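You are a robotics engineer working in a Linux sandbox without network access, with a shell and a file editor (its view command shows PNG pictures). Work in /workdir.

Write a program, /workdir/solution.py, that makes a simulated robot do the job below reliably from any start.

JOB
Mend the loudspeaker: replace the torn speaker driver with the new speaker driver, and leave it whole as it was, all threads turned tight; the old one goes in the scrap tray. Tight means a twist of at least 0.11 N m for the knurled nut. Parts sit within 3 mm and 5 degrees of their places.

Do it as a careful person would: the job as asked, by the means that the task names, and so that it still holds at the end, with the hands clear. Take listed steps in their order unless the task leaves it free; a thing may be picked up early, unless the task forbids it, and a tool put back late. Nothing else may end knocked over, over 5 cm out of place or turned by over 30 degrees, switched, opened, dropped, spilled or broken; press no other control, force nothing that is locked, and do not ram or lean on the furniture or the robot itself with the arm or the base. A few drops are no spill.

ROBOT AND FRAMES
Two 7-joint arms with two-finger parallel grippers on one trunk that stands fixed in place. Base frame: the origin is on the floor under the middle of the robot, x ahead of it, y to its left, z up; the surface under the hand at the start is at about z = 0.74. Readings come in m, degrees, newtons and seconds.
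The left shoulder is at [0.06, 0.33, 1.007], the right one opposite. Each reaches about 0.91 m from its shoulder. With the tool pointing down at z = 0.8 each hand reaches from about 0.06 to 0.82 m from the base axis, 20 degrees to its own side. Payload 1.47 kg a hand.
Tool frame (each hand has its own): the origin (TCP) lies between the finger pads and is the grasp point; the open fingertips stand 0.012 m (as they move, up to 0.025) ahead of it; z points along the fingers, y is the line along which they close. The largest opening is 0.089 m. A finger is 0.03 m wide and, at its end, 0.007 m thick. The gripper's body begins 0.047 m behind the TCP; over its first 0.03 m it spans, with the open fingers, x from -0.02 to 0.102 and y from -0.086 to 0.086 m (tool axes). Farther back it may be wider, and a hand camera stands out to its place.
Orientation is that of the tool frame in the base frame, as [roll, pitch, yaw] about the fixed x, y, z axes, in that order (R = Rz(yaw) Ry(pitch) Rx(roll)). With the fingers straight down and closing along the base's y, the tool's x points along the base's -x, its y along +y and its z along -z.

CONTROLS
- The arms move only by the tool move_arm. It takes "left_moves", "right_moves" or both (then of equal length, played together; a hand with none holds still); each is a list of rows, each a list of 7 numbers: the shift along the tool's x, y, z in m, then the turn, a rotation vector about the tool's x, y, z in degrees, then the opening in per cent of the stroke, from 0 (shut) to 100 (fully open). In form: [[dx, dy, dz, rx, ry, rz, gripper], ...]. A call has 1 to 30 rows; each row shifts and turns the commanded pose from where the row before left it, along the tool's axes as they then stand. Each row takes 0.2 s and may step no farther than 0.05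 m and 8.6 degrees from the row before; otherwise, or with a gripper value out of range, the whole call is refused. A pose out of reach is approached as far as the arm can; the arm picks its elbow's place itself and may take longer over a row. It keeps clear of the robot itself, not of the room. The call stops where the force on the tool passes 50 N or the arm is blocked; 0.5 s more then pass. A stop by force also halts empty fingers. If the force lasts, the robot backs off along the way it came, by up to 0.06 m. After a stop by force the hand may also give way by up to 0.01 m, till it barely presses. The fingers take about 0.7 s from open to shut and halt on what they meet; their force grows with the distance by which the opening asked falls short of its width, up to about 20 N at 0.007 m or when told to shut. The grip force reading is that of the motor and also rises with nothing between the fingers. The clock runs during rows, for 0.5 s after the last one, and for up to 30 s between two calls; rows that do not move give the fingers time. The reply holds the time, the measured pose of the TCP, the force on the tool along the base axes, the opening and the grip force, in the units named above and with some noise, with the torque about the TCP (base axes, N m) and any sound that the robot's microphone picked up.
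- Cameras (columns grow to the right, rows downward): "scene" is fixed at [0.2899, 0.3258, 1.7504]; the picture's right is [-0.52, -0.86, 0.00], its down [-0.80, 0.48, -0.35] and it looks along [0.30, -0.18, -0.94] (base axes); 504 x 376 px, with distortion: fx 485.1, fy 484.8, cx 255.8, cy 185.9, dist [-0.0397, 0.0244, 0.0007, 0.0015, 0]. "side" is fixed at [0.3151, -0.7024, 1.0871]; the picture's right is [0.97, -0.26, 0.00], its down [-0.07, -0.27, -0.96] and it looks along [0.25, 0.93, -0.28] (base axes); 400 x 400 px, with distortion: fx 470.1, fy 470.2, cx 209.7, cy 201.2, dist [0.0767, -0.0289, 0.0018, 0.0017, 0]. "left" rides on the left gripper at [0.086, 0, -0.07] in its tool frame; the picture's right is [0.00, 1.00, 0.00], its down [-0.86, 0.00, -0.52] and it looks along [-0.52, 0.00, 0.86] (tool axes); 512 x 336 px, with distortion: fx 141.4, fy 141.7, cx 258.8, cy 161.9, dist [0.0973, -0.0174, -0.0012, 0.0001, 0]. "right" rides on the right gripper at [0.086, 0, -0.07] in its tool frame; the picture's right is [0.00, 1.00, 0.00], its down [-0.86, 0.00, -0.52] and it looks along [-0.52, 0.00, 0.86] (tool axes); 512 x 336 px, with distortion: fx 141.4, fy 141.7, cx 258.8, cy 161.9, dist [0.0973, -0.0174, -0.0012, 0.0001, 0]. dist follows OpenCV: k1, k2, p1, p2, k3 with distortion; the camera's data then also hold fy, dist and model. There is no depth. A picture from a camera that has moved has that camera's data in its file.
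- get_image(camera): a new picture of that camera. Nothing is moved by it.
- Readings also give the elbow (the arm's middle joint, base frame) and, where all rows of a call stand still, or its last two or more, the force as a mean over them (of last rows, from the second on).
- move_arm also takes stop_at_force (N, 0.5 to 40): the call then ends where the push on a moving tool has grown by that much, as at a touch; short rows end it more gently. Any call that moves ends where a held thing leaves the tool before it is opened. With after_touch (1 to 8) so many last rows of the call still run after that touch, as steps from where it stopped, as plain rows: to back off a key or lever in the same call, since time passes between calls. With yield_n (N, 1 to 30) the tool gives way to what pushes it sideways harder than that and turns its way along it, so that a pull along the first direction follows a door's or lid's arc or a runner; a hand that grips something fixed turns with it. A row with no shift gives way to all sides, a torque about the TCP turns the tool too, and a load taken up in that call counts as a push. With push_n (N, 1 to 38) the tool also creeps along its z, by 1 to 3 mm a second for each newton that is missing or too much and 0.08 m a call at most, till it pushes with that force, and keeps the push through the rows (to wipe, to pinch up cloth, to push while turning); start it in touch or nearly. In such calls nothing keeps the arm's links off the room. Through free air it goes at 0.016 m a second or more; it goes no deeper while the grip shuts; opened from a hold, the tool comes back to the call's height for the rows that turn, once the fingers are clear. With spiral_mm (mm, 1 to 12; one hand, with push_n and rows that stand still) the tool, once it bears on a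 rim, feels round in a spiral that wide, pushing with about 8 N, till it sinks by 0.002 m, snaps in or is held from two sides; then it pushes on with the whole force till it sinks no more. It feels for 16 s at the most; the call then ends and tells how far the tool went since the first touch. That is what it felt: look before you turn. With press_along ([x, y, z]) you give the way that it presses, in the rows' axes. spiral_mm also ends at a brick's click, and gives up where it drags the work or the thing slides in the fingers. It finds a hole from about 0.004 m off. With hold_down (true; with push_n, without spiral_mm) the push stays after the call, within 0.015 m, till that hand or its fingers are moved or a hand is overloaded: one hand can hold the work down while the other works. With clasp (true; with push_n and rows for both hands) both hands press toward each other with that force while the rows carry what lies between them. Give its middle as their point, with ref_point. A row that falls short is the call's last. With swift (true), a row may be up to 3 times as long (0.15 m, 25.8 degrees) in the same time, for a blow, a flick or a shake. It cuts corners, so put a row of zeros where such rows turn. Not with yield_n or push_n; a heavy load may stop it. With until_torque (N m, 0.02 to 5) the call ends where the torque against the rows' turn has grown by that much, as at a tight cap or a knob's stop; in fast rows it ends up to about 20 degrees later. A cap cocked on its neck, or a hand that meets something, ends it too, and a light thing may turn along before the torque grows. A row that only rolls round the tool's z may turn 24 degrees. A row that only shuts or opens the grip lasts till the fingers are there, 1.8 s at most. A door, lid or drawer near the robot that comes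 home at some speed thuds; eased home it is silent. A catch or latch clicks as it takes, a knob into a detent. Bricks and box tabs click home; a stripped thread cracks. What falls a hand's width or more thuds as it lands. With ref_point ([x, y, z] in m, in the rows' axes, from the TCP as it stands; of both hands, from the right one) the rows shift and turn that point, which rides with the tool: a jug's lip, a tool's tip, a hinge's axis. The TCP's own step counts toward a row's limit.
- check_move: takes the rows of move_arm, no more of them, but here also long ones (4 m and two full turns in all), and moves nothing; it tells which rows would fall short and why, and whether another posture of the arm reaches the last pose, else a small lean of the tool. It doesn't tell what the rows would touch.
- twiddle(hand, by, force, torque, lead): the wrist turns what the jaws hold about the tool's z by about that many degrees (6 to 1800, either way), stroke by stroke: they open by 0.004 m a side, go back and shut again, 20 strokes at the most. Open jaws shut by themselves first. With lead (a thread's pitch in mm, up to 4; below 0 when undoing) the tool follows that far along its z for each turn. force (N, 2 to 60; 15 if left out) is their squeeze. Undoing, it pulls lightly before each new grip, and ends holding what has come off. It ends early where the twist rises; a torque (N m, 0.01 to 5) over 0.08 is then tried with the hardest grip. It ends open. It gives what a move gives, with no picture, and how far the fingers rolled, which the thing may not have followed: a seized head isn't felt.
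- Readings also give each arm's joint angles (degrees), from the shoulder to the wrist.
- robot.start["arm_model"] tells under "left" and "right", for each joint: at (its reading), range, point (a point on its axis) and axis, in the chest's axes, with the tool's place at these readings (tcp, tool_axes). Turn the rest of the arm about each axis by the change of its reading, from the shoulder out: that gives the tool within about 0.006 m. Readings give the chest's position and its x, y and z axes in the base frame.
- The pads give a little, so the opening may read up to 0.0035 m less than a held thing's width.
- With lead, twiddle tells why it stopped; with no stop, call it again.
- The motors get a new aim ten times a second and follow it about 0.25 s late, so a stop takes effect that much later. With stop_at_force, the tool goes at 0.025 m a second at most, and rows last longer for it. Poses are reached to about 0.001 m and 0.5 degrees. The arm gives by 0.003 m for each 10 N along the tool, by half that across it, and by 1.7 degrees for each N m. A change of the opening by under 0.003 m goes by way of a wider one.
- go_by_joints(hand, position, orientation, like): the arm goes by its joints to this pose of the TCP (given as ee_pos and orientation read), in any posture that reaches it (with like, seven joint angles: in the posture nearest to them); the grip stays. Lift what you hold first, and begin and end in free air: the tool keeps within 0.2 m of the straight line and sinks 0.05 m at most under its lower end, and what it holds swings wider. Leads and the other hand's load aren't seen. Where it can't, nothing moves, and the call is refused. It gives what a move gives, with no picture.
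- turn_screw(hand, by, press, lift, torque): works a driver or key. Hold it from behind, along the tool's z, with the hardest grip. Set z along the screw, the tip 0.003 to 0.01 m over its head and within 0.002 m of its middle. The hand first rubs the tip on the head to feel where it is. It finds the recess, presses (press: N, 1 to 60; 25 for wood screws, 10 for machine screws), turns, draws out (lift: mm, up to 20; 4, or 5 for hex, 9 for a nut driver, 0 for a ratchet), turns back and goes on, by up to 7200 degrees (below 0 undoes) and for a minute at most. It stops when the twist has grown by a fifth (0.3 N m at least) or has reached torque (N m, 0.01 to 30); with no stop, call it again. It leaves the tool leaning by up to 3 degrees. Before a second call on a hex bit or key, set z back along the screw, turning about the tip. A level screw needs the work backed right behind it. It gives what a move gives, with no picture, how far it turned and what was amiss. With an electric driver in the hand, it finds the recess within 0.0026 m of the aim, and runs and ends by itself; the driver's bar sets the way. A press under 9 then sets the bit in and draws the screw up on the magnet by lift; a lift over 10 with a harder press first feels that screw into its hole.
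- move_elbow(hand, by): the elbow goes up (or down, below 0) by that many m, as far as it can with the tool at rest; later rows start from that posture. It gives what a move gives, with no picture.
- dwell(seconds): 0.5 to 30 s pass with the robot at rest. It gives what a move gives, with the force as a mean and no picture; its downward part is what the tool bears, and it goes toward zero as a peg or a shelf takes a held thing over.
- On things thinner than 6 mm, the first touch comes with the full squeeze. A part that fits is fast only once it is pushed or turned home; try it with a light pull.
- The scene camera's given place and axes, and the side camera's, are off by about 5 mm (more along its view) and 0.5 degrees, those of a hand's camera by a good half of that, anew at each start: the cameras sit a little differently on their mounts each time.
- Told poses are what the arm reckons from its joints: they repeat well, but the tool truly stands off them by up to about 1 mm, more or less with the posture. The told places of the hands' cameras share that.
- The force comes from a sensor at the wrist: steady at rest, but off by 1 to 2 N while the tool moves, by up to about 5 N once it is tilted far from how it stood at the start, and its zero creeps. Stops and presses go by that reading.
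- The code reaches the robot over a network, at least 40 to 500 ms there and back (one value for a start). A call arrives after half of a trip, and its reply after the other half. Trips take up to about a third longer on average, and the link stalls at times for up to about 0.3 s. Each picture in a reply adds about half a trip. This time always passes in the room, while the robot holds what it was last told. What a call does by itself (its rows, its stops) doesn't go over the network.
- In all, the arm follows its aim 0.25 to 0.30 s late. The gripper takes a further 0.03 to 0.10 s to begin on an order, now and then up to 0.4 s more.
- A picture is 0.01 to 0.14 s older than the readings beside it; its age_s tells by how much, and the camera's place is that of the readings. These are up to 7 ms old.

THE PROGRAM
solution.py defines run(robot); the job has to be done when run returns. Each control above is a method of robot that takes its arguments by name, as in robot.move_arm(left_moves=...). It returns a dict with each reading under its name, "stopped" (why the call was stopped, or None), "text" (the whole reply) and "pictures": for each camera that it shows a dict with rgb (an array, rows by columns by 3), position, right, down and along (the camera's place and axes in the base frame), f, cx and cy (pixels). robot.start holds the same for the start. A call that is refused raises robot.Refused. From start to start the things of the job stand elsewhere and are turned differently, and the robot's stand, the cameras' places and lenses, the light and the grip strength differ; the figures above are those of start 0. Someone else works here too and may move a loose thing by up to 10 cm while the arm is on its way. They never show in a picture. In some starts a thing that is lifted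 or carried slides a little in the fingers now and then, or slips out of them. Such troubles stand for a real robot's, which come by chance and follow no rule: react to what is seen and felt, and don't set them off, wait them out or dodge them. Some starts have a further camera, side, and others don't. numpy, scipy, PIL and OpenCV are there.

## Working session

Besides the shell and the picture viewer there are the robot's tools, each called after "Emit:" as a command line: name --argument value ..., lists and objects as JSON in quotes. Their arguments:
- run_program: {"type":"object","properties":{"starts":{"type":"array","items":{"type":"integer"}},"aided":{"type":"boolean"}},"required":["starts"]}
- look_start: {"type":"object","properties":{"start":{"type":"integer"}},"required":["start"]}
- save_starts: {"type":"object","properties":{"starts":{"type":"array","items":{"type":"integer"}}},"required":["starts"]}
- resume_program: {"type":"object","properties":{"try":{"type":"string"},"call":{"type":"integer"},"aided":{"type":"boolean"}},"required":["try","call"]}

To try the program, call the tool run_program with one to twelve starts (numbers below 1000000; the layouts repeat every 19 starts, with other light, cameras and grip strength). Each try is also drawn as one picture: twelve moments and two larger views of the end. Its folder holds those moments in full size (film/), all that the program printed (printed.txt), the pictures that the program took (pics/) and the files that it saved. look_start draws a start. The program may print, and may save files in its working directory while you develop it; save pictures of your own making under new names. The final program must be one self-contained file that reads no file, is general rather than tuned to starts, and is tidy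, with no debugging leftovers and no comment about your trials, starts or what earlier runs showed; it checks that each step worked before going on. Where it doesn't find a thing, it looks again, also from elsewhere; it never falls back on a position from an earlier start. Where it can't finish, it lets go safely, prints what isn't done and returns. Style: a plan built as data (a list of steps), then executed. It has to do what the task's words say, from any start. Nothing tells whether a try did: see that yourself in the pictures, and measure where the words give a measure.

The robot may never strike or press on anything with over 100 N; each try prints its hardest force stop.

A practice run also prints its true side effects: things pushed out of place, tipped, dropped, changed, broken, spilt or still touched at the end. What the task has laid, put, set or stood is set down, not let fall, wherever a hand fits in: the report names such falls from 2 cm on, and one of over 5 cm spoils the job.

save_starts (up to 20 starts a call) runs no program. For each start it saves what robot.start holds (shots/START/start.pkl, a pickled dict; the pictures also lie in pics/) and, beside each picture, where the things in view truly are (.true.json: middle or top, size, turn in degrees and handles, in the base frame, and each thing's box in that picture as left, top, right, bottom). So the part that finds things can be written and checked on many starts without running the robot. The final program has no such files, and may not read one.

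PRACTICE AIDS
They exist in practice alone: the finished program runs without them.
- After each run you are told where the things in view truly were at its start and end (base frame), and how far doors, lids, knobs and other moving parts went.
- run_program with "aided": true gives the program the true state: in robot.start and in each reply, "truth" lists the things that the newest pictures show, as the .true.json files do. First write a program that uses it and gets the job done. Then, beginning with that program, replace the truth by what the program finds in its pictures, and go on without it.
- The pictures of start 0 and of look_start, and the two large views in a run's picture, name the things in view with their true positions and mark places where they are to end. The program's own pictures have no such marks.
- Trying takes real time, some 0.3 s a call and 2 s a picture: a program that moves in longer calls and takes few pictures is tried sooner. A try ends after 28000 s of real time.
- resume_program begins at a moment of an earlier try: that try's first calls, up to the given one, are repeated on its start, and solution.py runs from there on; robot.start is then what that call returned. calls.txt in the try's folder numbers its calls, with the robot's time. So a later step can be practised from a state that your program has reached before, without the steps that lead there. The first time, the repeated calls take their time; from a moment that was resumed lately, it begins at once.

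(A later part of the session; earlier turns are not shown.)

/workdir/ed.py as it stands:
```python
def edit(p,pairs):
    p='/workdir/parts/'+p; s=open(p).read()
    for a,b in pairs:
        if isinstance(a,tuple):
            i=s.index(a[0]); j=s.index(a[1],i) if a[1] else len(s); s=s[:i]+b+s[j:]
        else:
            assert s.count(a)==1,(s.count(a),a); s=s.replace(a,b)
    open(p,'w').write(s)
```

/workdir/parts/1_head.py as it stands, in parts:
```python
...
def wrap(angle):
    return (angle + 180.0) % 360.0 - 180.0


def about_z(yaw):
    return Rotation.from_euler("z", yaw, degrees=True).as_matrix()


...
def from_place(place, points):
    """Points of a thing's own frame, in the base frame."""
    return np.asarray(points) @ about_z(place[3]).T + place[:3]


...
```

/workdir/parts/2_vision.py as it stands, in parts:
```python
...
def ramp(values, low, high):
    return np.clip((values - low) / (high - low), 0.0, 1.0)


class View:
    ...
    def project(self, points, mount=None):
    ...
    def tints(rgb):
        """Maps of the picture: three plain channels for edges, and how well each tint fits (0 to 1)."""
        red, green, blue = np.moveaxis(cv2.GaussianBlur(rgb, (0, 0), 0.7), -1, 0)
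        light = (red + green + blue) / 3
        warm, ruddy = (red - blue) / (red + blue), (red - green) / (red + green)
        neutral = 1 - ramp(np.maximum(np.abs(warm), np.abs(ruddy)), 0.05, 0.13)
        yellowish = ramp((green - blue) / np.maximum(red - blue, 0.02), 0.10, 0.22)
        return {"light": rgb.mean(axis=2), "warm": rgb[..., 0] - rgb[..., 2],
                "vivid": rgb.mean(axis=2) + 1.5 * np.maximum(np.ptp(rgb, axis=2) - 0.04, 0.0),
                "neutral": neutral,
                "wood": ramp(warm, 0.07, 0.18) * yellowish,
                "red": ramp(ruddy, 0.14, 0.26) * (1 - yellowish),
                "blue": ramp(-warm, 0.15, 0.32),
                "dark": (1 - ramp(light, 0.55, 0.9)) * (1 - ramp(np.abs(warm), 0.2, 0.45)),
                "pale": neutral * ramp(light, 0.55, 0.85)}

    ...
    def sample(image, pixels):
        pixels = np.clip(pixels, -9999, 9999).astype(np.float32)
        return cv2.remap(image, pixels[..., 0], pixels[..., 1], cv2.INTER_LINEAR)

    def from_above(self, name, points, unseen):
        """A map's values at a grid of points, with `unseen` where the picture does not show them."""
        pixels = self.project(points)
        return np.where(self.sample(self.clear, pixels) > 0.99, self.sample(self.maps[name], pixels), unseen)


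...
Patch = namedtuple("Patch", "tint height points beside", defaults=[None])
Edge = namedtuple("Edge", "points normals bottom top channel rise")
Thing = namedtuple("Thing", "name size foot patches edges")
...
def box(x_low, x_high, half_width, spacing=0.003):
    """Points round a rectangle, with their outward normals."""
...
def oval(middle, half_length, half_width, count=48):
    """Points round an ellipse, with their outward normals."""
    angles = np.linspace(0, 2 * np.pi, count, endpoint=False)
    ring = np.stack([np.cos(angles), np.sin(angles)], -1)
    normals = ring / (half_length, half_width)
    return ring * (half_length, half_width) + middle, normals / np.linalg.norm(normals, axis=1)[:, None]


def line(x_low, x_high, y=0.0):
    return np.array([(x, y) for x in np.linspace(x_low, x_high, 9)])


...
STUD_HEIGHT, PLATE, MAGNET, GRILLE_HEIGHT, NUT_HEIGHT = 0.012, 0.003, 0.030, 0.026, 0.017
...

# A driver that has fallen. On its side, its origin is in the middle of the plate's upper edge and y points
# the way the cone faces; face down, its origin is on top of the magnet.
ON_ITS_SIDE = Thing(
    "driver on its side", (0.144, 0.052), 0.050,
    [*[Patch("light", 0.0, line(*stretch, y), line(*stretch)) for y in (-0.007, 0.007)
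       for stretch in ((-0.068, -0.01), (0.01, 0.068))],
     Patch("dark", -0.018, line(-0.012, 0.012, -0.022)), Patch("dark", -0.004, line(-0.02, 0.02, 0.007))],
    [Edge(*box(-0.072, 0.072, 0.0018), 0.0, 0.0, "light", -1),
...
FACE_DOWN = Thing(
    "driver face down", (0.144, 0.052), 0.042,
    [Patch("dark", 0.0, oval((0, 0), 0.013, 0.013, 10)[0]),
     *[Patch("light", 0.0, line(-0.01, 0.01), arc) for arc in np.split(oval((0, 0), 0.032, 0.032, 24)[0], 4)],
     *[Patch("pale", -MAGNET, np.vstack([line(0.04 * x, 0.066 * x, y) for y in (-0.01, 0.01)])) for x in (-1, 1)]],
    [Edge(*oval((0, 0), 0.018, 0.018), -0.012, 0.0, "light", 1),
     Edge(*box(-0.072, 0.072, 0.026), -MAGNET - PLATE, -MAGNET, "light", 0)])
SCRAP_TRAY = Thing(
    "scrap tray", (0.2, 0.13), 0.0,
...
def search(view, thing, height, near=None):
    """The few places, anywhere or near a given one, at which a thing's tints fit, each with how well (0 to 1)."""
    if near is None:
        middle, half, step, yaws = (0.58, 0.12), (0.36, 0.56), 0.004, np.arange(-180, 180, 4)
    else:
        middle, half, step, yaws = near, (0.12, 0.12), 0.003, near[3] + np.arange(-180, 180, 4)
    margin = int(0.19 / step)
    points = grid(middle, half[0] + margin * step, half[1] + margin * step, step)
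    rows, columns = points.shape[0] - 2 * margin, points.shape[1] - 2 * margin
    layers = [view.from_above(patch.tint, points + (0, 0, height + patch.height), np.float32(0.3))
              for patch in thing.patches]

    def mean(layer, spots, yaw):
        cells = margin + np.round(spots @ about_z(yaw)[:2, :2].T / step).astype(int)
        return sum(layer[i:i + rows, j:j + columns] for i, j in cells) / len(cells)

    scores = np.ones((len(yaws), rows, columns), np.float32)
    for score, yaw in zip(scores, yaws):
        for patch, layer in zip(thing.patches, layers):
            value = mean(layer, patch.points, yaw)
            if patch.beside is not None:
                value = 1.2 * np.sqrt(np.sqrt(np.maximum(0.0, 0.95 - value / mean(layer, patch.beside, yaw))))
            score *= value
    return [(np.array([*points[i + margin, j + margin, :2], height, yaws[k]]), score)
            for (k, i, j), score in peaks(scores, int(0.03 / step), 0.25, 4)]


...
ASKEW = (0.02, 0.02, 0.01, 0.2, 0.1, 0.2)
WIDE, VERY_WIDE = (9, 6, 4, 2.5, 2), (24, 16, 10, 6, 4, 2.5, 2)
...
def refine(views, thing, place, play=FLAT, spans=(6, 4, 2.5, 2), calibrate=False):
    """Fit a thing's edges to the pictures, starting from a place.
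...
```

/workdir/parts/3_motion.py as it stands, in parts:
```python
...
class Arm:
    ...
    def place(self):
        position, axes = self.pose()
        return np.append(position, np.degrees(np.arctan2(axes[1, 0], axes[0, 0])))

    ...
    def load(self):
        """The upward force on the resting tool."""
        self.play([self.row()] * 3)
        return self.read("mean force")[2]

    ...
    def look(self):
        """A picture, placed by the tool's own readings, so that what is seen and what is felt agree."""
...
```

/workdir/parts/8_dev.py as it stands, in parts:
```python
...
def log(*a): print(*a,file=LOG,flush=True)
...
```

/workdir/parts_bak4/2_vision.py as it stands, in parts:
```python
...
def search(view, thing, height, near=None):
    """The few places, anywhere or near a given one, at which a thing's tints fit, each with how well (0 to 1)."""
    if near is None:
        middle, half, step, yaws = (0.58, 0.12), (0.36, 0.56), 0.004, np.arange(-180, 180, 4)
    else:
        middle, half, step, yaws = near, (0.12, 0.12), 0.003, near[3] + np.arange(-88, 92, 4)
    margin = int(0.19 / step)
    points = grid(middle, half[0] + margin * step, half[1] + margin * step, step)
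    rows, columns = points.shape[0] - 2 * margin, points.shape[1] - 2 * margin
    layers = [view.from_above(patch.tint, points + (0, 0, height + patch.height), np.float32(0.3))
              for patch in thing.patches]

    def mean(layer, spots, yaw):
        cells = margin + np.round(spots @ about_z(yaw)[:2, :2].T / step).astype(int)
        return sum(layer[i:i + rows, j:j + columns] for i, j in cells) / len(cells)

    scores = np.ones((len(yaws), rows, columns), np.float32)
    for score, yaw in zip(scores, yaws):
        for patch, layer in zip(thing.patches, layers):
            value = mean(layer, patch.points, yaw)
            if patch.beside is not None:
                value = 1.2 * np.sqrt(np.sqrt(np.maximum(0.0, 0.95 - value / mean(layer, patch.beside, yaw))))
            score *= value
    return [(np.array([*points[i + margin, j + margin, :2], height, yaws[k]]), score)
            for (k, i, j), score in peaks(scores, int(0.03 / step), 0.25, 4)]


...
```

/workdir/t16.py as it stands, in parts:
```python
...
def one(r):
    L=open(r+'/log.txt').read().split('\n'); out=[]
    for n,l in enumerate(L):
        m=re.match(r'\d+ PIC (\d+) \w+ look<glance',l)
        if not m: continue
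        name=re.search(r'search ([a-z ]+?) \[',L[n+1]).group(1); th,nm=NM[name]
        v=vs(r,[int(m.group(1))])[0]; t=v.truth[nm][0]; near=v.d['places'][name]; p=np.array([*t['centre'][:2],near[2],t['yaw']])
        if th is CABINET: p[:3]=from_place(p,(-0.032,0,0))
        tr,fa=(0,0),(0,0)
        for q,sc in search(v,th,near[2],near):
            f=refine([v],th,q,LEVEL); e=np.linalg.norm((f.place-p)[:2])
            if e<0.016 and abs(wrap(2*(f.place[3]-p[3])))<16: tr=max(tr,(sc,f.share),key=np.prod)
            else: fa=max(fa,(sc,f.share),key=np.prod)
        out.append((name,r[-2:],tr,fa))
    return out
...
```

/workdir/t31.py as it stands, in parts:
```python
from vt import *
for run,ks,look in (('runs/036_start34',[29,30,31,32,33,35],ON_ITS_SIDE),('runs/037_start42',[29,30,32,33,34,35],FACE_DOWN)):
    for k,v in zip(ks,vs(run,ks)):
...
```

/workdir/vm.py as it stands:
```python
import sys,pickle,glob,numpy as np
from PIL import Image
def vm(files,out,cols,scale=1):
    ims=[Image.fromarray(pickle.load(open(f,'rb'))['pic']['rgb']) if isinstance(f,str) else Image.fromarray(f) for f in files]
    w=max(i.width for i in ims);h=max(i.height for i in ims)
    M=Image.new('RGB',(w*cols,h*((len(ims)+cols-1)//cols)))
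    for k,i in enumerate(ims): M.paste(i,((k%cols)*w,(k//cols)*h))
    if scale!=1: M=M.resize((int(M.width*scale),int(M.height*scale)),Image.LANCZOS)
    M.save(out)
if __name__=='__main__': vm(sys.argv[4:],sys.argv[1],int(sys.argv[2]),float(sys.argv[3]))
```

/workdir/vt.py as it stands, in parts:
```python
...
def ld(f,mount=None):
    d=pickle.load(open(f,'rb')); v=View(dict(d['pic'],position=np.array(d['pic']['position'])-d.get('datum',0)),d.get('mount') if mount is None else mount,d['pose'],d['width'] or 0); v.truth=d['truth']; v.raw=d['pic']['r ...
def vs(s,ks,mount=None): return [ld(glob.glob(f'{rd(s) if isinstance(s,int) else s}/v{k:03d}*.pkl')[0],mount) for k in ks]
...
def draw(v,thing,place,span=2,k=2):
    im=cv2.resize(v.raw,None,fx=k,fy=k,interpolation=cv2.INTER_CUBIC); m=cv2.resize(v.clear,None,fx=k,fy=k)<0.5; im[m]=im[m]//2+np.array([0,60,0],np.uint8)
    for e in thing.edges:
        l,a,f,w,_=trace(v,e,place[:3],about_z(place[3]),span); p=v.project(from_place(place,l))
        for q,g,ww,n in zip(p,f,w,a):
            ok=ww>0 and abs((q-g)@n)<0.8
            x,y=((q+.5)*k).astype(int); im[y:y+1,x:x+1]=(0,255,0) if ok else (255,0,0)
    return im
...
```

Emit:
run_program --starts '[0,1,3,4,9,11,12,13]' --aided true

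```text
start 0: the program ran to its end; ended at 361 s after 245 calls; force stops 0; side effects: speaker new was dropped, not set down; picture: runs/039_start0/film.png
truly, at the start (base frame, m): loudspeaker cabinet middle [0.588, 0.153, 0.783], turned -124.0 degrees; new speaker driver middle [0.548, 0.477, 0.765], turned 170.0 degrees; speaker grille middle [0.606, 0.18, 0.828], turned -124.0 degrees; speaker scrap top [0.593, -0.145, 0.744], turned -104.0 degrees; spares tray middle [0.562, 0.416, 0.747], turned -80.0 degrees; scrap tray middle [0.593, -0.145, 0.754], turned -104.0 degrees
truly, at the end (base frame, m): loudspeaker cabinet middle [0.588, 0.153, 0.783], turned -124.0 degrees; new speaker driver middle [0.456, 0.27, 0.762], turned -60.0 degrees; speaker grille middle [0.606, 0.18, 0.828], turned -124.0 degrees; speaker scrap top [0.593, -0.145, 0.744], turned -104.0 degrees; spares tray middle [0.562, 0.416, 0.747], turned -80.0 degrees; loudspeaker leaflet middle [0.846, 0.255, 0.873], turned -86.0 degrees

start 1: the program ran to its end; ended at 1573 s after 742 calls; force stops 0; side effects: speaker new was dropped, not set down; picture: runs/039_start1/film.png
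truly, at the start (base frame, m): loudspeaker cabinet middle [0.717, 0.173, 0.783], turned -94.0 degrees; new speaker driver middle [0.497, 0.45, 0.761], turned 15.0 degrees; speaker grille middle [0.719, 0.205, 0.828], turned -94.0 degrees; speaker scrap top [0.597, -0.167, 0.744], turned -69.0 degrees; scrap tray middle [0.597, -0.167, 0.754], turned -69.0 degrees
truly, at the end (base frame, m): loudspeaker cabinet middle [0.717, 0.173, 0.783], turned -94.0 degrees; new speaker driver middle [0.63, 0.172, 0.761], turned -97.0 degrees; speaker grille middle [0.719, 0.205, 0.828], turned -94.0 degrees; speaker scrap top [0.597, -0.167, 0.744], turned -69.0 degrees
Setback while trying to recover: the new driver is not to be seen.
Setback while trying to recover: the new driver is not to be seen.
Setback while trying to recover: the new driver is not to be seen.
Setback while trying to recover: the new driver is not to be seen.
Setback while trying to recover: the new driver is not to be seen.
Setback while trying to recover: the new driver is not to be seen.

start 3: the program ran to its end; ended at 391 s after 265 calls; force stops 0; side effects: none; picture: runs/039_start3/film.png
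truly, at the start (base frame, m): loudspeaker cabinet middle [0.616, 0.158, 0.783], turned -132.0 degrees; new speaker driver middle [0.771, 0.427, 0.761], turned 99.0 degrees; speaker grille middle [0.638, 0.182, 0.828], turned -132.0 degrees; speaker scrap top [0.617, -0.114, 0.744], turned -107.0 degrees; scrap tray middle [0.617, -0.114, 0.754], turned -107.0 degrees; spares tray middle [0.613, 0.468, 0.747], turned -96.0 degrees
truly, at the end (base frame, m): loudspeaker cabinet middle [0.616, 0.158, 0.783], turned -132.0 degrees; new speaker driver middle [0.745, 0.413, 0.762], turned 60.0 degrees; speaker grille middle [0.638, 0.182, 0.828], turned -132.0 degrees; speaker scrap top [0.617, -0.114, 0.744], turned -107.0 degrees; spares tray middle [0.613, 0.468, 0.747], turned -96.0 degrees; pilot bulb middle [0.7, 0.66, 0.765], turned -90.0 degrees; control knob middle [0.745, 0.66, 0.756], turned -40.0 degrees; fuse cap middle [0.797, 0.67, 0.761], turned -90.0 degrees; screening can middle [0.85, 0.657, 0.778], turned -90.0 degrees; loudspeaker leaflet middle [0.947, 0.24, 0.873], turned -86.0 degrees; control knob middle [0.747, 0.705, 0.756], turned -125.0 degrees; fittings board middle [0.775, 0.705, 0.75], turned -90.0 degrees; screening can middle [0.85, 0.705, 0.778], turned -90.0 degrees; smoothing capacitor middle [0.797, 0.735, 0.778], turned -90.0 degrees; cartridge fuse middle [0.7, 0.75, 0.764], turned -90.0 degrees; control knob middle [0.745, 0.75, 0.756], turned -70.0 degrees

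start 4: the program ran to its end; ended at 2344 s after 1213 calls; force stops 0; side effects: none; picture: runs/039_start4/film.png
truly, at the start (base frame, m): loudspeaker cabinet middle [0.465, 0.17, 0.783], turned -112.0 degrees; new speaker driver middle [0.486, 0.511, 0.761], turned -107.0 degrees; speaker grille middle [0.477, 0.199, 0.828], turned -112.0 degrees; speaker scrap top [0.558, -0.128, 0.744], turned -84.0 degrees; spares tray middle [0.617, 0.431, 0.747], turned -84.0 degrees; scrap tray middle [0.558, -0.128, 0.754], turned -84.0 degrees; pilot bulb middle [0.6, 0.66, 0.765], turned -90.0 degrees
truly, at the end (base frame, m): loudspeaker cabinet middle [0.465, 0.17, 0.783], turned -112.0 degrees; new speaker driver middle [0.55, 0.137, 0.761], turned 68.0 degrees; speaker grille middle [0.477, 0.199, 0.828], turned -112.0 degrees; speaker scrap top [0.558, -0.128, 0.744], turned -84.0 degrees
Setback while trying to recover: the new driver does not lie as it should.
Setback while trying to recover: the new driver does not lie as it should.
Setback while trying to recover: the new driver does not lie as it should.
Setback while trying to recover: the new driver is not to be seen.
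Setback while trying to recover: the new driver is not where it was seen.
Setback while trying to recover: the new driver is not where it was seen.
Setback while trying to recover: the new driver is not where it was seen.
Setback while trying to recover: the new driver is not where it was seen.
Setback while trying to recover: the new driver is not where it was seen.

start 9: the program ran to its end; ended at 313 s after 223 calls; force stops 0; side effects: speaker new was dropped, not set down; picture: runs/039_start9/film.png
truly, at the start (base frame, m): loudspeaker cabinet middle [0.54, 0.08, 0.783], turned -110.0 degrees; new speaker driver middle [0.606, 0.436, 0.765], turned -80.0 degrees; speaker grille middle [0.551, 0.11, 0.828], turned -110.0 degrees; speaker scrap top [0.597, -0.245, 0.744], turned -92.0 degrees; scrap tray middle [0.597, -0.245, 0.754], turned -92.0 degrees; spares tray middle [0.597, 0.383, 0.747], turned -70.0 degrees
truly, at the end (base frame, m): loudspeaker cabinet middle [0.54, 0.08, 0.783], turned -110.0 degrees; new speaker driver middle [0.47, 0.32, 0.762], turned 90.0 degrees; speaker grille middle [0.551, 0.11, 0.828], turned -110.0 degrees; speaker scrap top [0.597, -0.245, 0.744], turned -92.0 degrees; spares tray middle [0.597, 0.383, 0.747], turned -70.0 degrees; pilot bulb middle [0.6, 0.56, 0.765], turned -90.0 degrees; control knob middle [0.645, 0.56, 0.756], turned -40.0 degrees; control knob middle [0.647, 0.605, 0.756], turned -125.0 degrees; fuse cap middle [0.697, 0.57, 0.761], turned -90.0 degrees; cartridge fuse middle [0.6, 0.65, 0.764], turned -90.0 degrees; fittings board middle [0.675, 0.605, 0.75], turned -90.0 degrees; screening can middle [0.75, 0.557, 0.778], turned -90.0 degrees; control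 knob middle [0.645, 0.65, 0.756], turned -70.0 degrees; loudspeaker leaflet middle [0.832, 0.184, 0.873], turned -84.0 degrees; smoothing capacitor middle [0.697, 0.635, 0.778], turned -90.0 degrees; screening can middle [0.75, 0.605, 0.778], turned -90.0 degrees

start 11: the program ran to its end; ended at 930 s after 484 calls; force stops 0; side effects: none; picture: runs/039_start11/film.png
truly, at the start (base frame, m): loudspeaker cabinet middle [0.672, 0.047, 0.783], turned -55.0 degrees; new speaker driver middle [0.743, 0.273, 0.761], turned 172.0 degrees; speaker grille middle [0.654, 0.074, 0.828], turned -55.0 degrees; speaker scrap top [0.636, -0.239, 0.744], turned -58.0 degrees
truly, at the end (base frame, m): loudspeaker cabinet middle [0.672, 0.047, 0.783], turned -55.0 degrees; new speaker driver middle [0.519, 0.384, 0.768], turned 61.0 degrees; speaker grille middle [0.654, 0.074, 0.828], turned -55.0 degrees; speaker scrap top [0.636, -0.239, 0.744], turned -58.0 degrees
Setback while trying to recover: the new driver is not to be seen.
Setback while trying to recover: the new driver is not to be seen.
Setback while trying to recover: the new driver is not to be seen.
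Setback while trying to recover: the new driver is not to be seen.
Setback while trying to recover: the new driver is not to be seen.
Setback while trying to recover: the new driver is not to be seen.

start 12: the program ran to its end; ended at 1412 s after 700 calls; force stops 0; side effects: none; picture: runs/039_start12/film.png
truly, at the start (base frame, m): loudspeaker cabinet middle [0.57, 0.087, 0.783], turned -100.0 degrees; new speaker driver middle [0.483, 0.42, 0.761], turned -38.0 degrees; speaker grille middle [0.576, 0.118, 0.828], turned -100.0 degrees; speaker scrap top [0.585, -0.19, 0.744], turned -103.0 degrees; scrap tray middle [0.585, -0.19, 0.754], turned -103.0 degrees; spares tray middle [0.675, 0.431, 0.747], turned -92.0 degrees
truly, at the end (base frame, m): loudspeaker cabinet middle [0.57, 0.087, 0.783], turned -100.0 degrees; new speaker driver middle [0.432, 0.292, 0.763], turned -57.0 degrees; speaker grille middle [0.576, 0.118, 0.828], turned -100.0 degrees; speaker scrap top [0.585, -0.19, 0.744], turned -103.0 degrees
Setback while trying to recover: the new driver is not where it was seen.
Setback while trying to recover: the new driver is not where it was seen.
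Setback while trying to recover: the new driver is not where it was seen.
Setback while trying to recover: the new driver is not where it was seen.
Setback while trying to recover: the new driver is not where it was seen.
Setback while trying to recover: the new driver is not where it was seen.

start 13: the program ran to its end; ended at 1473 s after 746 calls; force stops 0; side effects: none; picture: runs/039_start13/film.png
truly, at the start (base frame, m): loudspeaker cabinet middle [0.611, 0.114, 0.783], turned -110.0 degrees; new speaker driver middle [0.595, 0.455, 0.765], turned -21.0 degrees; speaker grille middle [0.622, 0.144, 0.828], turned -110.0 degrees; speaker scrap top [0.564, -0.222, 0.744], turned -104.0 degrees; scrap tray middle [0.564, -0.222, 0.754], turned -104.0 degrees; spares tray middle [0.628, 0.443, 0.747], turned -72.0 degrees
truly, at the end (base frame, m): loudspeaker cabinet middle [0.611, 0.114, 0.783], turned -110.0 degrees; new speaker driver middle [0.47, 0.215, 0.763], turned 119.0 degrees; speaker grille middle [0.622, 0.144, 0.828], turned -110.0 degrees; speaker scrap top [0.564, -0.222, 0.744], turned -104.0 degrees
Setback while trying to recover: the new driver is not where it was seen.
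Setback while trying to recover: the new driver is not where it was seen.
Setback while trying to recover: the new driver is not where it was seen.
Setback while trying to recover: the new driver is not where it was seen.
Setback while trying to recover: the new driver is not where it was seen.
Setback while trying to recover: the new driver is not where it was seen.
```

```bash
cd /workdir; cat > t32.py <<'EOF'
import re,glob,sys
for run in sorted(glob.glob(f'runs/{sys.argv[1]}_*')):
    out=[];last=None;act=None
    for l in open(run+'/log.txt'):
        m=re.search(r'PIC (\d+).*new:\[\(\[([^\]]*)\],([-\d.]+),(\d+)\)',l)
        if m:
            p=[float(x) for x in m.group(2).split(',')]; s=(round(p[0],2),round(p[1],2),int(m.group(4)))
            if last is None or abs(s[2]-last[2])>8 or abs(s[0]-last[0])+abs(s[1]-last[1])>0.025: out.append(f'p{m.group(1)}:{s[0]},{s[1]},t{s[2]}'); last=s; act=None
        for k in('roll_over','tip_up'):
            if k in l and act!=k and ' PIC ' not in l: out.append(k.upper()); act=k
        if l.startswith('RESULT dropped'): out.append('|DROP|')
        if l.startswith('!!!!!'): out.append('!'+l[14:60].strip()); act=None
    print(run[-7:],' '.join(out)[:600])
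EOF
python3 t32.py 039
```

```text
_start0 p1:0.55,0.48,t0 p12:0.46,0.27,t0 |DROP| p18:0.53,0.3,t154 |DROP| ROLL_OVER p22:0.47,0.28,t75 TIP_UP p24:0.44,0.26,t0 p29:0.48,0.29,t75 |DROP| TIP_UP p33:0.46,0.27,t0
_start1 p1:0.5,0.45,t0 p12:0.53,0.31,t75 |DROP| TIP_UP p21:0.56,0.33,t0 p23:0.48,0.44,t0 p26:0.53,0.15,t0 |DROP| p32:0.63,0.17,t180 |DROP|
start11 p1:0.74,0.27,t0 p12:0.47,0.42,t180 |DROP| ROLL_OVER p16:0.5,0.41,t75 TIP_UP p17:0.46,0.4,t0 p22:0.58,0.34,t157 |DROP| ROLL_OVER p30:0.52,0.38,t112
start12 p1:0.48,0.42,t0 p12:0.46,0.3,t0 |DROP| p17:0.43,0.36,t0 p21:0.43,0.29,t75 |DROP|
start13 p1:0.59,0.46,t0 p12:0.5,0.32,t75 |DROP| TIP_UP p21:0.53,0.33,t0 p23:0.45,0.45,t0 p26:0.47,0.21,t75 |DROP|
_start3 p1:0.77,0.43,t0 p12:0.53,0.31,t0 |DROP| p18:0.51,0.29,t75 |DROP| TIP_UP p36:0.54,0.31,t0 p38:0.74,0.41,t0 p41:0.73,0.43,t0 |DROP| p45:0.74,0.41,t0
_start4 p1:0.49,0.51,t0 p12:0.66,0.08,t75 |DROP| TIP_UP p45:0.63,0.09,t0 p47:0.4,-0.09,t0 p50:0.51,0.43,t75 |DROP| TIP_UP p59:0.47,0.43,t0 p61:0.4,0.41,t0 p63:0.34,0.41,t0 p67:0.55,0.14,t180 |DROP|
_start9 p1:0.61,0.44,t0 p12:0.48,0.32,t0 |DROP| p18:0.45,0.32,t75 |DROP| TIP_UP p22:0.49,0.32,t0 p27:0.5,0.33,t75 |DROP| TIP_UP p31:0.47,0.32,t0
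```

```bash
cd /workdir && cat > t33.py <<'EOF'
from vt import *
import re
S=[];seen=set()
for run in sorted(glob.glob('runs/03[89]_*')+['runs/036_start34','runs/037_start42']):
    for l in open(run+'/log.txt'):
        m=re.search(r'PIC (\d+) (\w+) (\S*).*(?:new|torn):\[\(\[([^\]]*)\],([-\d.]+),(\d\d+)\)',l)
        if not m or int(m.group(6))<45: continue
        c=np.array([float(x) for x in m.group(4).split(',')]); f=glob.glob(f'{run}/v{int(m.group(1)):03d}*.pkl')
        if not f or c[2]<0.7 or c[2]>0.8: continue
        d=pickle.load(open(f[0],'rb')); pos=np.array(d['pic']['position'])
        key=(run,tuple(np.round(c,2)),tuple(np.round(pos*20)))
        if key in seen: continue
        seen.add(key); S.append(dict(f=f[0],c=c,yaw=float(m.group(5)),tilt=int(m.group(6)),pos=pos,kind=m.group(3)[:11],side=m.group(2)))
pickle.dump(S,open('fallen.pkl','wb'))
from collections import Counter
print(len(S),Counter((s['kind'],s['tilt']//30) for s in S))
ims=[]
for s in S:
    if s['kind']=='look<glance' and np.linalg.norm(s['c'][:2]-s['pos'][:2])<0.13:
        v=ld(s['f']); p=v.project(s['c']); im=cv2.getRectSubPix(np.ascontiguousarray(v.raw),(130,100),tuple(map(float,p)))
        im=cv2.resize(im,None,fx=1.5,fy=1.5,interpolation=cv2.INTER_CUBIC); cv2.putText(im,s['f'][7:-9].replace('_start','-')+f" {s['tilt']}",(2,12),0,0.4,(255,255,0)); ims.append(im)
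print(len(ims)); ims=ims[:40]; ims+=[ims[0]*0]*(-len(ims)%8)
cv2.imwrite('o33.png',np.vstack([np.hstack(ims[i:i+8]) for i in range(0,len(ims),8)])[...,::-1])
EOF
python3 t33.py
```

```text
218 Counter({('look<survey', 2): 48, ('look<glance', 2): 47, ('look<survey', 6): 18, ('look<drop<a', 2): 16, ('look<survey', 5): 15, ('look<glance', 6): 14, ('look<glance', 5): 12, ('survey<find', 2): 9, ('look<drop<a', 6): 6, ('look<survey', 3): 6, ('look<glance', 1): 4, ('look<drop<a', 5): 4, ('look<survey', 1): 3, ('survey<find', 6): 3, ('look<glance', 3): 3, ('survey<find', 5): 2, ('look<dev_pi', 2): 1, ('dev_pics<ac', 2): 1, ('look<dev_pi', 5): 1, ('dev_pics<ac', 5): 1, ('look<drop<a', 1): 1, ('survey<find', 1): 1, ('look<line_u', 1): 1, ('survey<find', 3): 1})
50
```

View /workdir/o33.png

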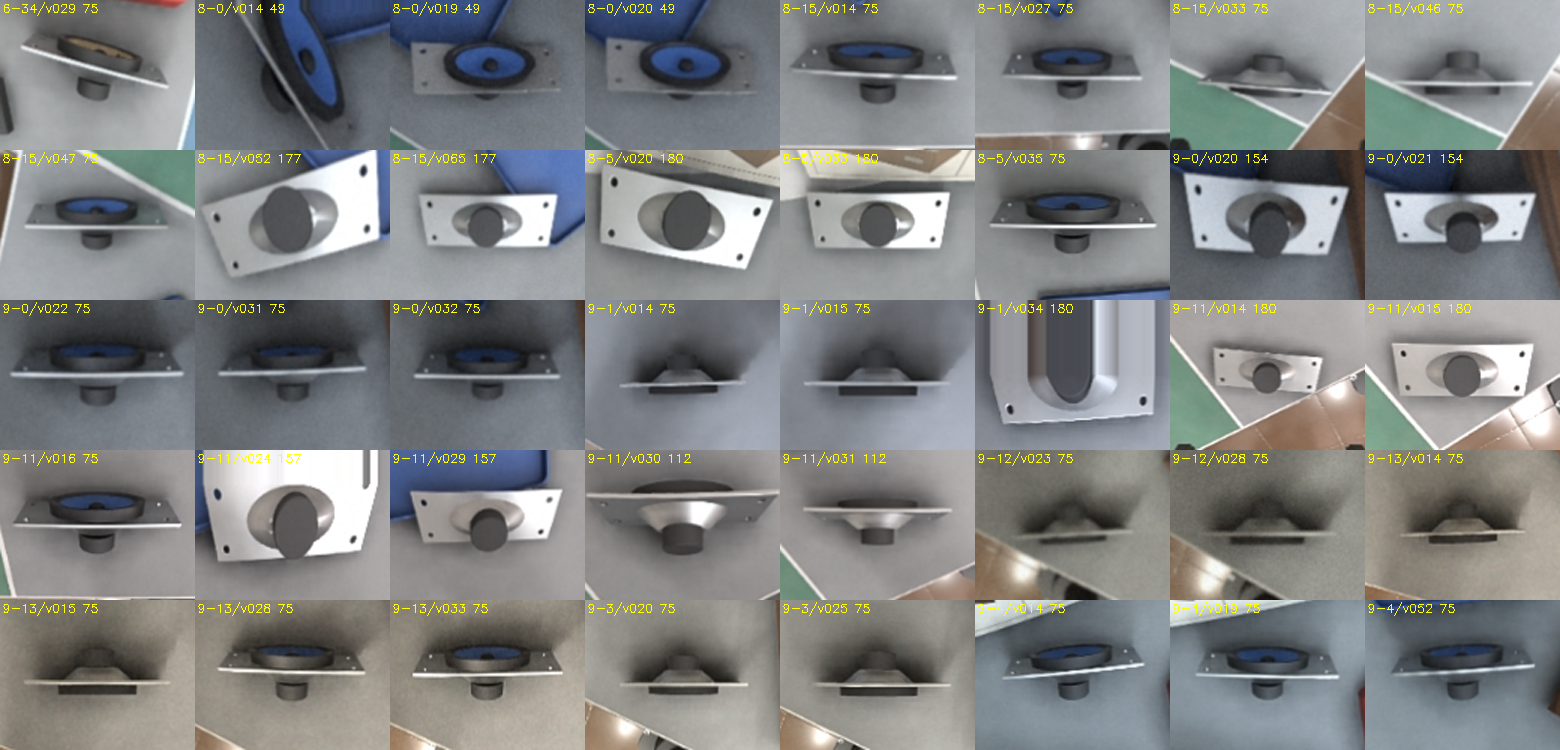

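```bash
cd /workdir && cat > t34.py <<'EOF'
from vt import *
from multiprocessing import Pool
S=pickle.load(open('fallen.pkl','rb'))
which=sys.argv[1]; look=ON_ITS_SIDE if which=='s' else FACE_DOWN
S=[s for s in S if (60<s['tilt']<130 if which=='s' else s['tilt']>140)]
def one(s):
    v=ld(s['f']); close=s['kind']=='look<glance' and np.linalg.norm(s['c'][:2]-s['pos'][:2])<0.13
    if v.sample(v.clear,v.project(s['c'][None,None]))[0,0]<0.5: return None
    t=(0,0,0); f_=(0,0,0)
    for p,sc in search(v,look,0.744+look.foot,np.append(s['c']+(0.02,0.01,0),33.) if close else None):
        f=refine([v],look,p,ASKEW,WIDE); sc=min(sc,1)
        ok=np.linalg.norm(f.place[:2]-s['c'][:2])<0.022 and abs(wrap(2*(f.place[3]-s['yaw'])))<16
        if ok and which=='s':
            ok=(f.place[:2]-s['c'][:2])@about_z(f.place[3])[:2,1]>0
        e=(sc*f.share*(f.tilt<40),sc,f.share)
        if ok: t=max(t,e)
        else: f_=max(f_,e)
    return ('close' if close else 'scene' if s['side']=='scene' else 'far',s['f'][7:-4].replace('_start','-').replace('_left','').replace('_right','').replace('_scene',''),s['tilt'],t,f_)
t0=time.time()
S=[s for i,s in enumerate(S) if s['kind']=='look<glance' or s['side']=='scene' or i%int(sys.argv[2])==0]
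R=[r for r in Pool(2).map(one,S) if r]
for kind in('close','scene','far'):
    r=[x for x in R if x[0]==kind]
    print(kind,len(r),'true:',' '.join('%.0f/%.0f'%(100*x[3][1],100*x[3][2]) for x in sorted(r,key=lambda x:x[3][0])))
    print('   false:',' '.join('%.0f/%.0f'%(100*x[4][1],100*x[4][2]) for x in sorted(r,key=lambda x:-x[4][0])[:10]))
    if kind!='far': print('   worst',[(x[1],x[2]) for x in sorted(r,key=lambda x:x[3][0])[:5]], 'false', [x[1] for x in sorted(r,key=lambda x:-x[4][0])[:3]])
print(time.time()-t0)
EOF
python3 t34.py s 3; python3 t34.py f 2
```

```text
close 31 true: 0/0 0/0 0/0 0/0 69/46 67/48 54/68 47/85 46/90 75/63 51/95 77/63 79/62 77/63 59/85 60/85 68/77 58/90 78/77 79/77 84/72 93/67 78/81 90/72 69/95 73/90 87/86 89/86 85/95 100/95 100/95
   false: 58/68 56/68 55/68 58/43 58/42 37/66 55/41 42/54 47/47 38/55
   worst [('8-15/v033', 75), ('9-13/v028', 75), ('9-13/v033', 75), ('9-4/v014', 75), ('9-12/v028', 75)] false ['9-4/v014', '9-13/v033', '9-13/v028']
scene 11 true: 0/0 0/0 0/0 0/0 0/0 0/0 0/0 62/86 63/95 74/90 83/95
   false: 91/95 77/86 72/88 67/86 56/85 57/59 43/57 41/57 42/53 39/53
   worst [('6-34/v027', 75), ('8-15/v037', 75), ('9-11/v035', 112), ('9-12/v027', 75), ('9-13/v032', 75)] false ['9-3/v024', '9-13/v032', '8-15/v037']
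far 27 true: 0/0 0/0 0/0 0/0 0/0 0/0 0/0 0/0 0/0 0/0 0/0 0/0 0/0 32/66 33/69 30/85 39/65 35/85 36/87 54/63 49/78 67/61 86/65 81/77 76/86 83/86 77/94
   false: 69/61 67/57 62/53 56/54 40/67 45/53 43/50 39/51 35/48 28/60
15.269876718521118
close 16 true: 0/0 0/0 0/0 0/0 46/48 81/39 46/87 66/67 87/56 68/86 78/94 94/79 81/95 86/93 85/94 98/90
   false: 84/49 62/41 100/24 37/63 87/25 54/35 63/23 47/18 29/29 27/31
   worst [('9-1/v034', 180), ('9-11/v014', 180), ('9-11/v024', 157), ('9-4/v074', 180), ('9-4/v157', 180)] false ['9-11/v014', '9-11/v024', '9-11/v015']
scene 6 true: 0/0 0/0 0/0 0/0 0/0 93/84
   false: 100/56 100/46 100/44 100/41 100/39 100/37
   worst [('7-42/v029', 158), ('8-15/v056', 177), ('9-1/v038', 180), ('9-11/v028', 157), ('9-4/v073', 180)] false ['9-4/v073', '8-5/v024', '9-1/v038']
far 26 true: 0/0 0/0 0/0 0/0 0/0 0/0 0/0 0/0 0/0 0/0 0/0 0/0 0/0 58/64 65/68 76/75 77/77 74/82 87/75 72/94 88/84 85/90 89/86 91/87 96/85 100/93
   false: 82/58 100/46 96/46 71/51 96/36 96/36 83/41 85/39 100/32 77/41
12.332861423492432
```

```bash
cd /workdir && cat > e_.py <<'EOF'
from ed import edit
edit('2_vision.py',[
("""        return {"light": rgb.mean(axis=2),""","""        plain = rgb.mean(axis=2)
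        ridges = plain / cv2.morphologyEx(cv2.GaussianBlur(plain, (0, 0), 0.5), cv2.MORPH_OPEN, np.ones((7, 7)))
        return {"light": plain, "thin line": neutral * cv2.dilate(ramp(ridges, 1.08, 1.3), np.ones((3, 3))),"""),
("\"vivid\": rgb.mean(axis=2) +","\"vivid\": plain +"),
(("# A driver that has fallen.","SCRAP_TRAY = Thing("),'''# A driver that has fallen. On its side, its origin is in the middle of the plate's upper edge;
# face down, it is on top of the magnet.
ON_ITS_SIDE = Thing(
    "driver on its side", (0.144, 0.052), 0.050,
    [*[Patch("thin line", 0.0, line(0.012 * x, 0.068 * x)) for x in (-1, 1)],
     *[Patch("light", -0.01, line(-0.016, 0.016, y), np.vstack([line(0.055 * x, 0.085 * x, y) for x in (-1, 1)]))
       for y in (-0.010, 0.010)]],
    [Edge(np.array([(x, y) for x in (-0.072, 0.072) for y in (-0.0005, 0.0, 0.0005)]),
          np.repeat([(-1.0, 0.0), (1.0, 0.0)], 3, axis=0), 0.0, 0.0, "light", -1),
     Edge(*[column[:-4] for column in box(-0.072, 0.072, 0.0018)], 0.0, 0.0, "light", -1)])
FACE_DOWN = Thing(
    "driver face down", (0.144, 0.052), 0.042,
    [Patch("dark", 0.0, oval((0, 0), 0.012, 0.012, 10)[0]),
     *[Patch("pale", -MAGNET, line(0.036 * x, 0.066 * x, y)) for x in (-1, 1) for y in (-0.013, 0.013)],
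     *[Patch("light", -0.005, line(-0.01, 0.01), arc) for arc in np.split(oval((0, 0), 0.028, 0.028, 24)[0], 4)]],
    [Edge(*oval((0, 0), 0.018, 0.018), -0.012, 0.0, "light", 1),
     Edge(*box(-0.072, 0.072, 0.026), -MAGNET - PLATE, -MAGNET, "light", 0)])
'''),
("near[3] + np.arange(-180, 180, 4)","near[3] + np.arange(-88, 92, 4)"),
("int(0.03 / step), 0.25, 4)]","int(0.03 / step), 0.25, 6)]"),
])
EOF
python3 e_.py; sed -i "/if ok and which=='s':/,+1d" t34.py; python3 t34.py s 3; python3 t34.py f 2
```

```text
close 31 true: 0/0 0/0 54/71 66/60 63/67 68/71 71/70 76/70 78/71 73/78 85/71 68/92 81/78 69/92 71/90 74/92 91/75 76/92 78/92 79/92 79/92 80/92 88/85 82/92 85/92 94/85 94/85 91/92 94/92 95/92 98/92
   false: 62/65 41/90 62/56 50/64 51/61 33/91 49/58 50/57 51/52 39/64
   worst [('9-11/v030', 112), ('9-11/v031', 112), ('8-15/v014', 75), ('9-12/v023', 75), ('9-12/v028', 75)] false ['8-15/v046', '8-15/v033', '9-4/v014']
scene 11 true: 0/0 0/0 0/0 0/0 64/71 57/90 95/70 96/71 100/71 100/92 100/92
   false: 70/78 69/78 65/81 64/80 65/78 64/78 69/67 71/62 68/62 67/62
   worst [('6-34/v027', 75), ('9-11/v035', 112), ('9-4/v018', 75), ('9-4/v056', 75), ('9-13/v032', 75)] false ['9-4/v018', '9-1/v019', '6-34/v027']
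far 27 true: 0/0 0/0 0/0 0/0 0/0 0/0 0/0 0/0 0/0 0/0 0/0 0/0 0/0 0/0 31/57 48/45 34/67 41/65 56/63 54/79 65/69 73/67 65/92 86/71 90/70 79/92 85/92
   false: 68/86 91/64 92/62 67/81 87/50 56/76 61/70 56/70 59/65 61/61
12.636546850204468
close 16 true: 0/0 0/0 36/50 39/85 45/87 79/53 68/68 64/86 85/83 93/79 79/94 80/95 83/94 91/90 88/93 92/89
   false: 64/45 100/21 44/43 47/30 61/23 37/29 35/25 25/30 28/20 0/0
   worst [('9-1/v034', 180), ('9-11/v024', 157), ('9-4/v074', 180), ('9-4/v157', 180), ('9-4/v232', 180)] false ['9-11/v024', '9-11/v015', '8-5/v033']
scene 6 true: 0/0 0/0 70/87 72/85 83/85 88/86
   false: 100/49 84/48 95/37 100/33 100/32 72/39
   worst [('9-1/v038', 180), ('9-4/v073', 180), ('9-11/v028', 157), ('8-15/v056', 177), ('8-5/v024', 180)] false ['9-11/v028', '9-4/v073', '9-1/v038']
far 26 true: 0/0 0/0 0/0 0/0 0/0 0/0 0/0 0/0 0/0 0/0 0/0 0/0 0/0 0/0 38/64 54/88 66/75 74/75 69/82 84/87 85/86 78/94 89/84 85/90 100/93 100/93
   false: 62/82 97/37 89/39 79/41 68/48 73/43 88/35 78/38 69/39 74/34
14.15328073501587
```

```bash
cd /workdir && cat > t35.py <<'EOF'
from vt import *
S=pickle.load(open('fallen.pkl','rb'))
ims=[]
for key,look in (('9_start4/v074',FACE_DOWN),('9_start4/v157',FACE_DOWN),('9_start4/v073',FACE_DOWN),('9_start1/v038',FACE_DOWN),('9_start1/v034',FACE_DOWN),('9_start11/v031',ON_ITS_SIDE),('9_start4/v018',ON_ITS_SIDE),('9_start13/v032',ON_ITS_SIDE)):
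    s=[s for s in S if key in s['f']][0]; v=ld(s['f']); p0=np.array([*s['c'][:2],0.74+look.foot,s['yaw']])
    f=refine([v],look,p0,ASKEW,WIDE); p=f.place; vals=[]
    for pa in look.patches:
        g=lambda q:v.from_above(pa.tint,from_place(p,np.c_[q,np.full(len(q),pa.height)])[None],0.3).mean()
        vals.append(g(pa.points) if pa.beside is None else 1.2*max(0,.95-g(pa.points)/g(pa.beside))**.25)
    print(key,s['c'],f.place,'%.2f'%f.share,np.array(vals))
    im=draw(v,look,p,k=3); c=v.project(s['c'])*3; ims.append(cv2.getRectSubPix(im,(380,300),tuple(map(float,c))))
cv2.imwrite('o33.png',np.vstack([np.hstack(ims[i:i+4]) for i in range(0,len(ims),4)])[...,::-1])
EOF
python3 t35.py
```

```text
9_start4/v074 [0.55 0.14 0.76] [ 0.55  0.14  0.78 68.11] 0.82 [0.95 0.89 0.99 0.96 0.96 0.   0.   0.99 0.89]
9_start4/v157 [0.55 0.14 0.76] [ 0.55  0.14  0.78 68.01] 0.85 [0.77 0.77 0.76 1.   1.   0.7  0.84 0.98 0.89]
9_start4/v073 [0.55 0.14 0.76] [ 0.55  0.14  0.78 68.25] 0.88 [1.   1.   0.08 1.   0.12 0.67 0.87 0.96 0.97]
9_start1/v038 [0.63 0.17 0.76] [  0.63   0.17   0.78 -96.99] 0.88 [1.   0.98 0.99 0.97 0.99 0.63 0.   0.95 1.02]
9_start1/v034 [0.63 0.17 0.76] [  0.63   0.17   0.78 -96.65] 0.97 [0.58 0.91 0.3  0.98 0.3  0.   0.   1.05 1.09]
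9_start11/v031 [0.52 0.38 0.77] [ 0.52  0.38  0.79 64.01] 0.09 [0.03 0.17 0.59 1.01]
9_start4/v018 [0.66 0.08 0.76] [ 0.66  0.08  0.79 75.04] 0.92 [1.   1.   0.87 0.  ]
9_start13/v032 [0.47 0.21 0.76] [  0.46   0.22   0.79 118.36] 0.71 [1.   1.   0.86 0.  ]
```

View /workdir/o33.png

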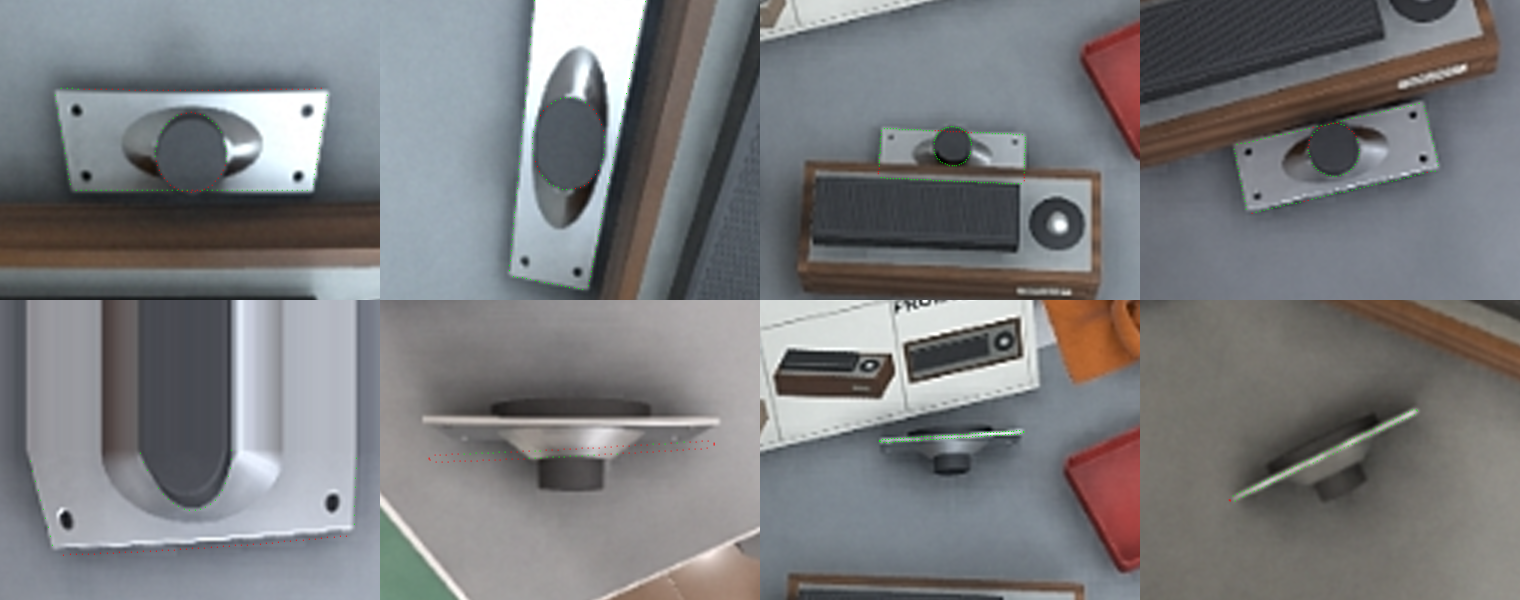

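```bash
cd /workdir && cat > e_.py <<'EOF'
from ed import edit
edit('2_vision.py',[
(("""     *[Patch("light", -0.01, line(-0.016""","""    [Edge(np.array([(x, y) for x in (-0.072, 0.072)"""),
'''     Patch("light", -0.008, np.vstack([line(-0.014, 0.014, y) for y in (-0.023, -0.007, 0.007, 0.023)]),
           np.vstack([line(0.05 * x, 0.09 * x, y) for x in (-1, 1) for y in (-0.023, 0.023)])),
     *[Patch("light", 0.0, line(0.08 * x, 0.10 * x), line(0.05 * x, 0.066 * x), "thin line") for x in ()]],
'''),
(("""     *[Patch("pale", -MAGNET, line(0.036""","""    [Edge(*oval((0, 0), 0.018, 0.018)"""),
'''     *[Patch("pale", -MAGNET, np.vstack([line(0.04 * x, 0.066 * x, y) for y in (-0.012, 0.012)])) for x in (-1, 1)],
     *[Patch("light", -0.01, line(-0.01, 0.01), line(0.03 * x, 0.05 * x)) for x in (-1, 1)],
     Patch("light", -0.005, line(-0.01, 0.01), np.vstack([line(-0.01, 0.01, y) for y in (-0.028, 0.028)]))],
'''),
("int(0.03 / step), 0.25, 6)]","int(0.03 / step), 0.25, 10)]"),
])
EOF
python3 e_.py; python3 t34.py s 3; python3 t34.py f 2
```

```text
close 31 true: 53/71 68/60 65/67 70/71 70/70 71/70 75/71 69/90 88/71 81/78 72/92 72/92 74/92 90/75 74/92 88/78 79/92 79/92 79/92 80/92 88/85 83/92 92/85 89/92 90/92 98/85 93/92 94/92 94/92 95/92 96/92
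   false: 83/92 94/71 88/69 87/62 88/58 69/71 73/64 62/60 71/52 67/55
   worst [('8-15/v014', 75), ('9-12/v023', 75), ('9-12/v028', 75), ('9-9/v020', 75), ('8-15/v027', 75)] false ['9-13/v033', '9-3/v025', '9-3/v020']
scene 11 true: 0/0 79/71 80/71 82/71 86/70 70/90 94/71 96/71 81/92 97/92 98/92
   false: 81/70 79/71 55/92 64/77 63/78 60/78 72/62 59/66 62/62 61/62
   worst [('6-34/v027', 75), ('9-4/v056', 75), ('9-11/v035', 112), ('9-13/v032', 75), ('9-12/v027', 75)] false ['9-4/v056', '6-34/v027', '9-12/v027']
far 27 true: 0/0 0/0 0/0 0/0 0/0 0/0 0/0 0/0 0/0 0/0 0/0 47/45 27/86 49/62 53/63 51/67 54/65 48/79 67/69 77/67 74/70 64/89 84/71 74/90 77/92 82/92 86/92
   false: 77/85 75/81 69/87 86/68 68/85 61/86 60/84 75/65 68/68 73/64
13.906657218933105
close 16 true: 0/0 32/53 52/85 77/68 66/82 70/87 78/86 80/88 100/79 99/83 93/94 100/88 100/89 95/95 100/93 100/94
   false: 98/41 100/21 56/36 56/35 58/33 63/30 87/20 41/40 43/35 33/35
   worst [('9-0/v020', 154), ('9-1/v034', 180), ('9-4/v157', 180), ('9-4/v069', 180), ('9-4/v074', 180)] false ['9-0/v020', '9-11/v015', '9-4/v069']
scene 6 true: 79/88 84/88 88/85 85/88 92/87 100/86
   false: 100/55 100/46 100/46 100/45 100/41 100/36
   worst [('9-4/v073', 180), ('9-1/v038', 180), ('8-15/v056', 177), ('9-11/v028', 157), ('7-42/v029', 158)] false ['9-4/v073', '7-42/v029', '9-1/v038']
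far 26 true: 0/0 0/0 0/0 0/0 0/0 0/0 0/0 0/0 32/59 30/78 51/75 59/65 60/70 76/85 87/75 86/79 79/88 94/76 92/82 100/84 95/90 100/86 93/94 97/90 100/93 100/93
   false: 99/41 100/40 100/39 51/77 100/39 100/39 81/47 85/44 95/38 58/61
13.560914278030396
```

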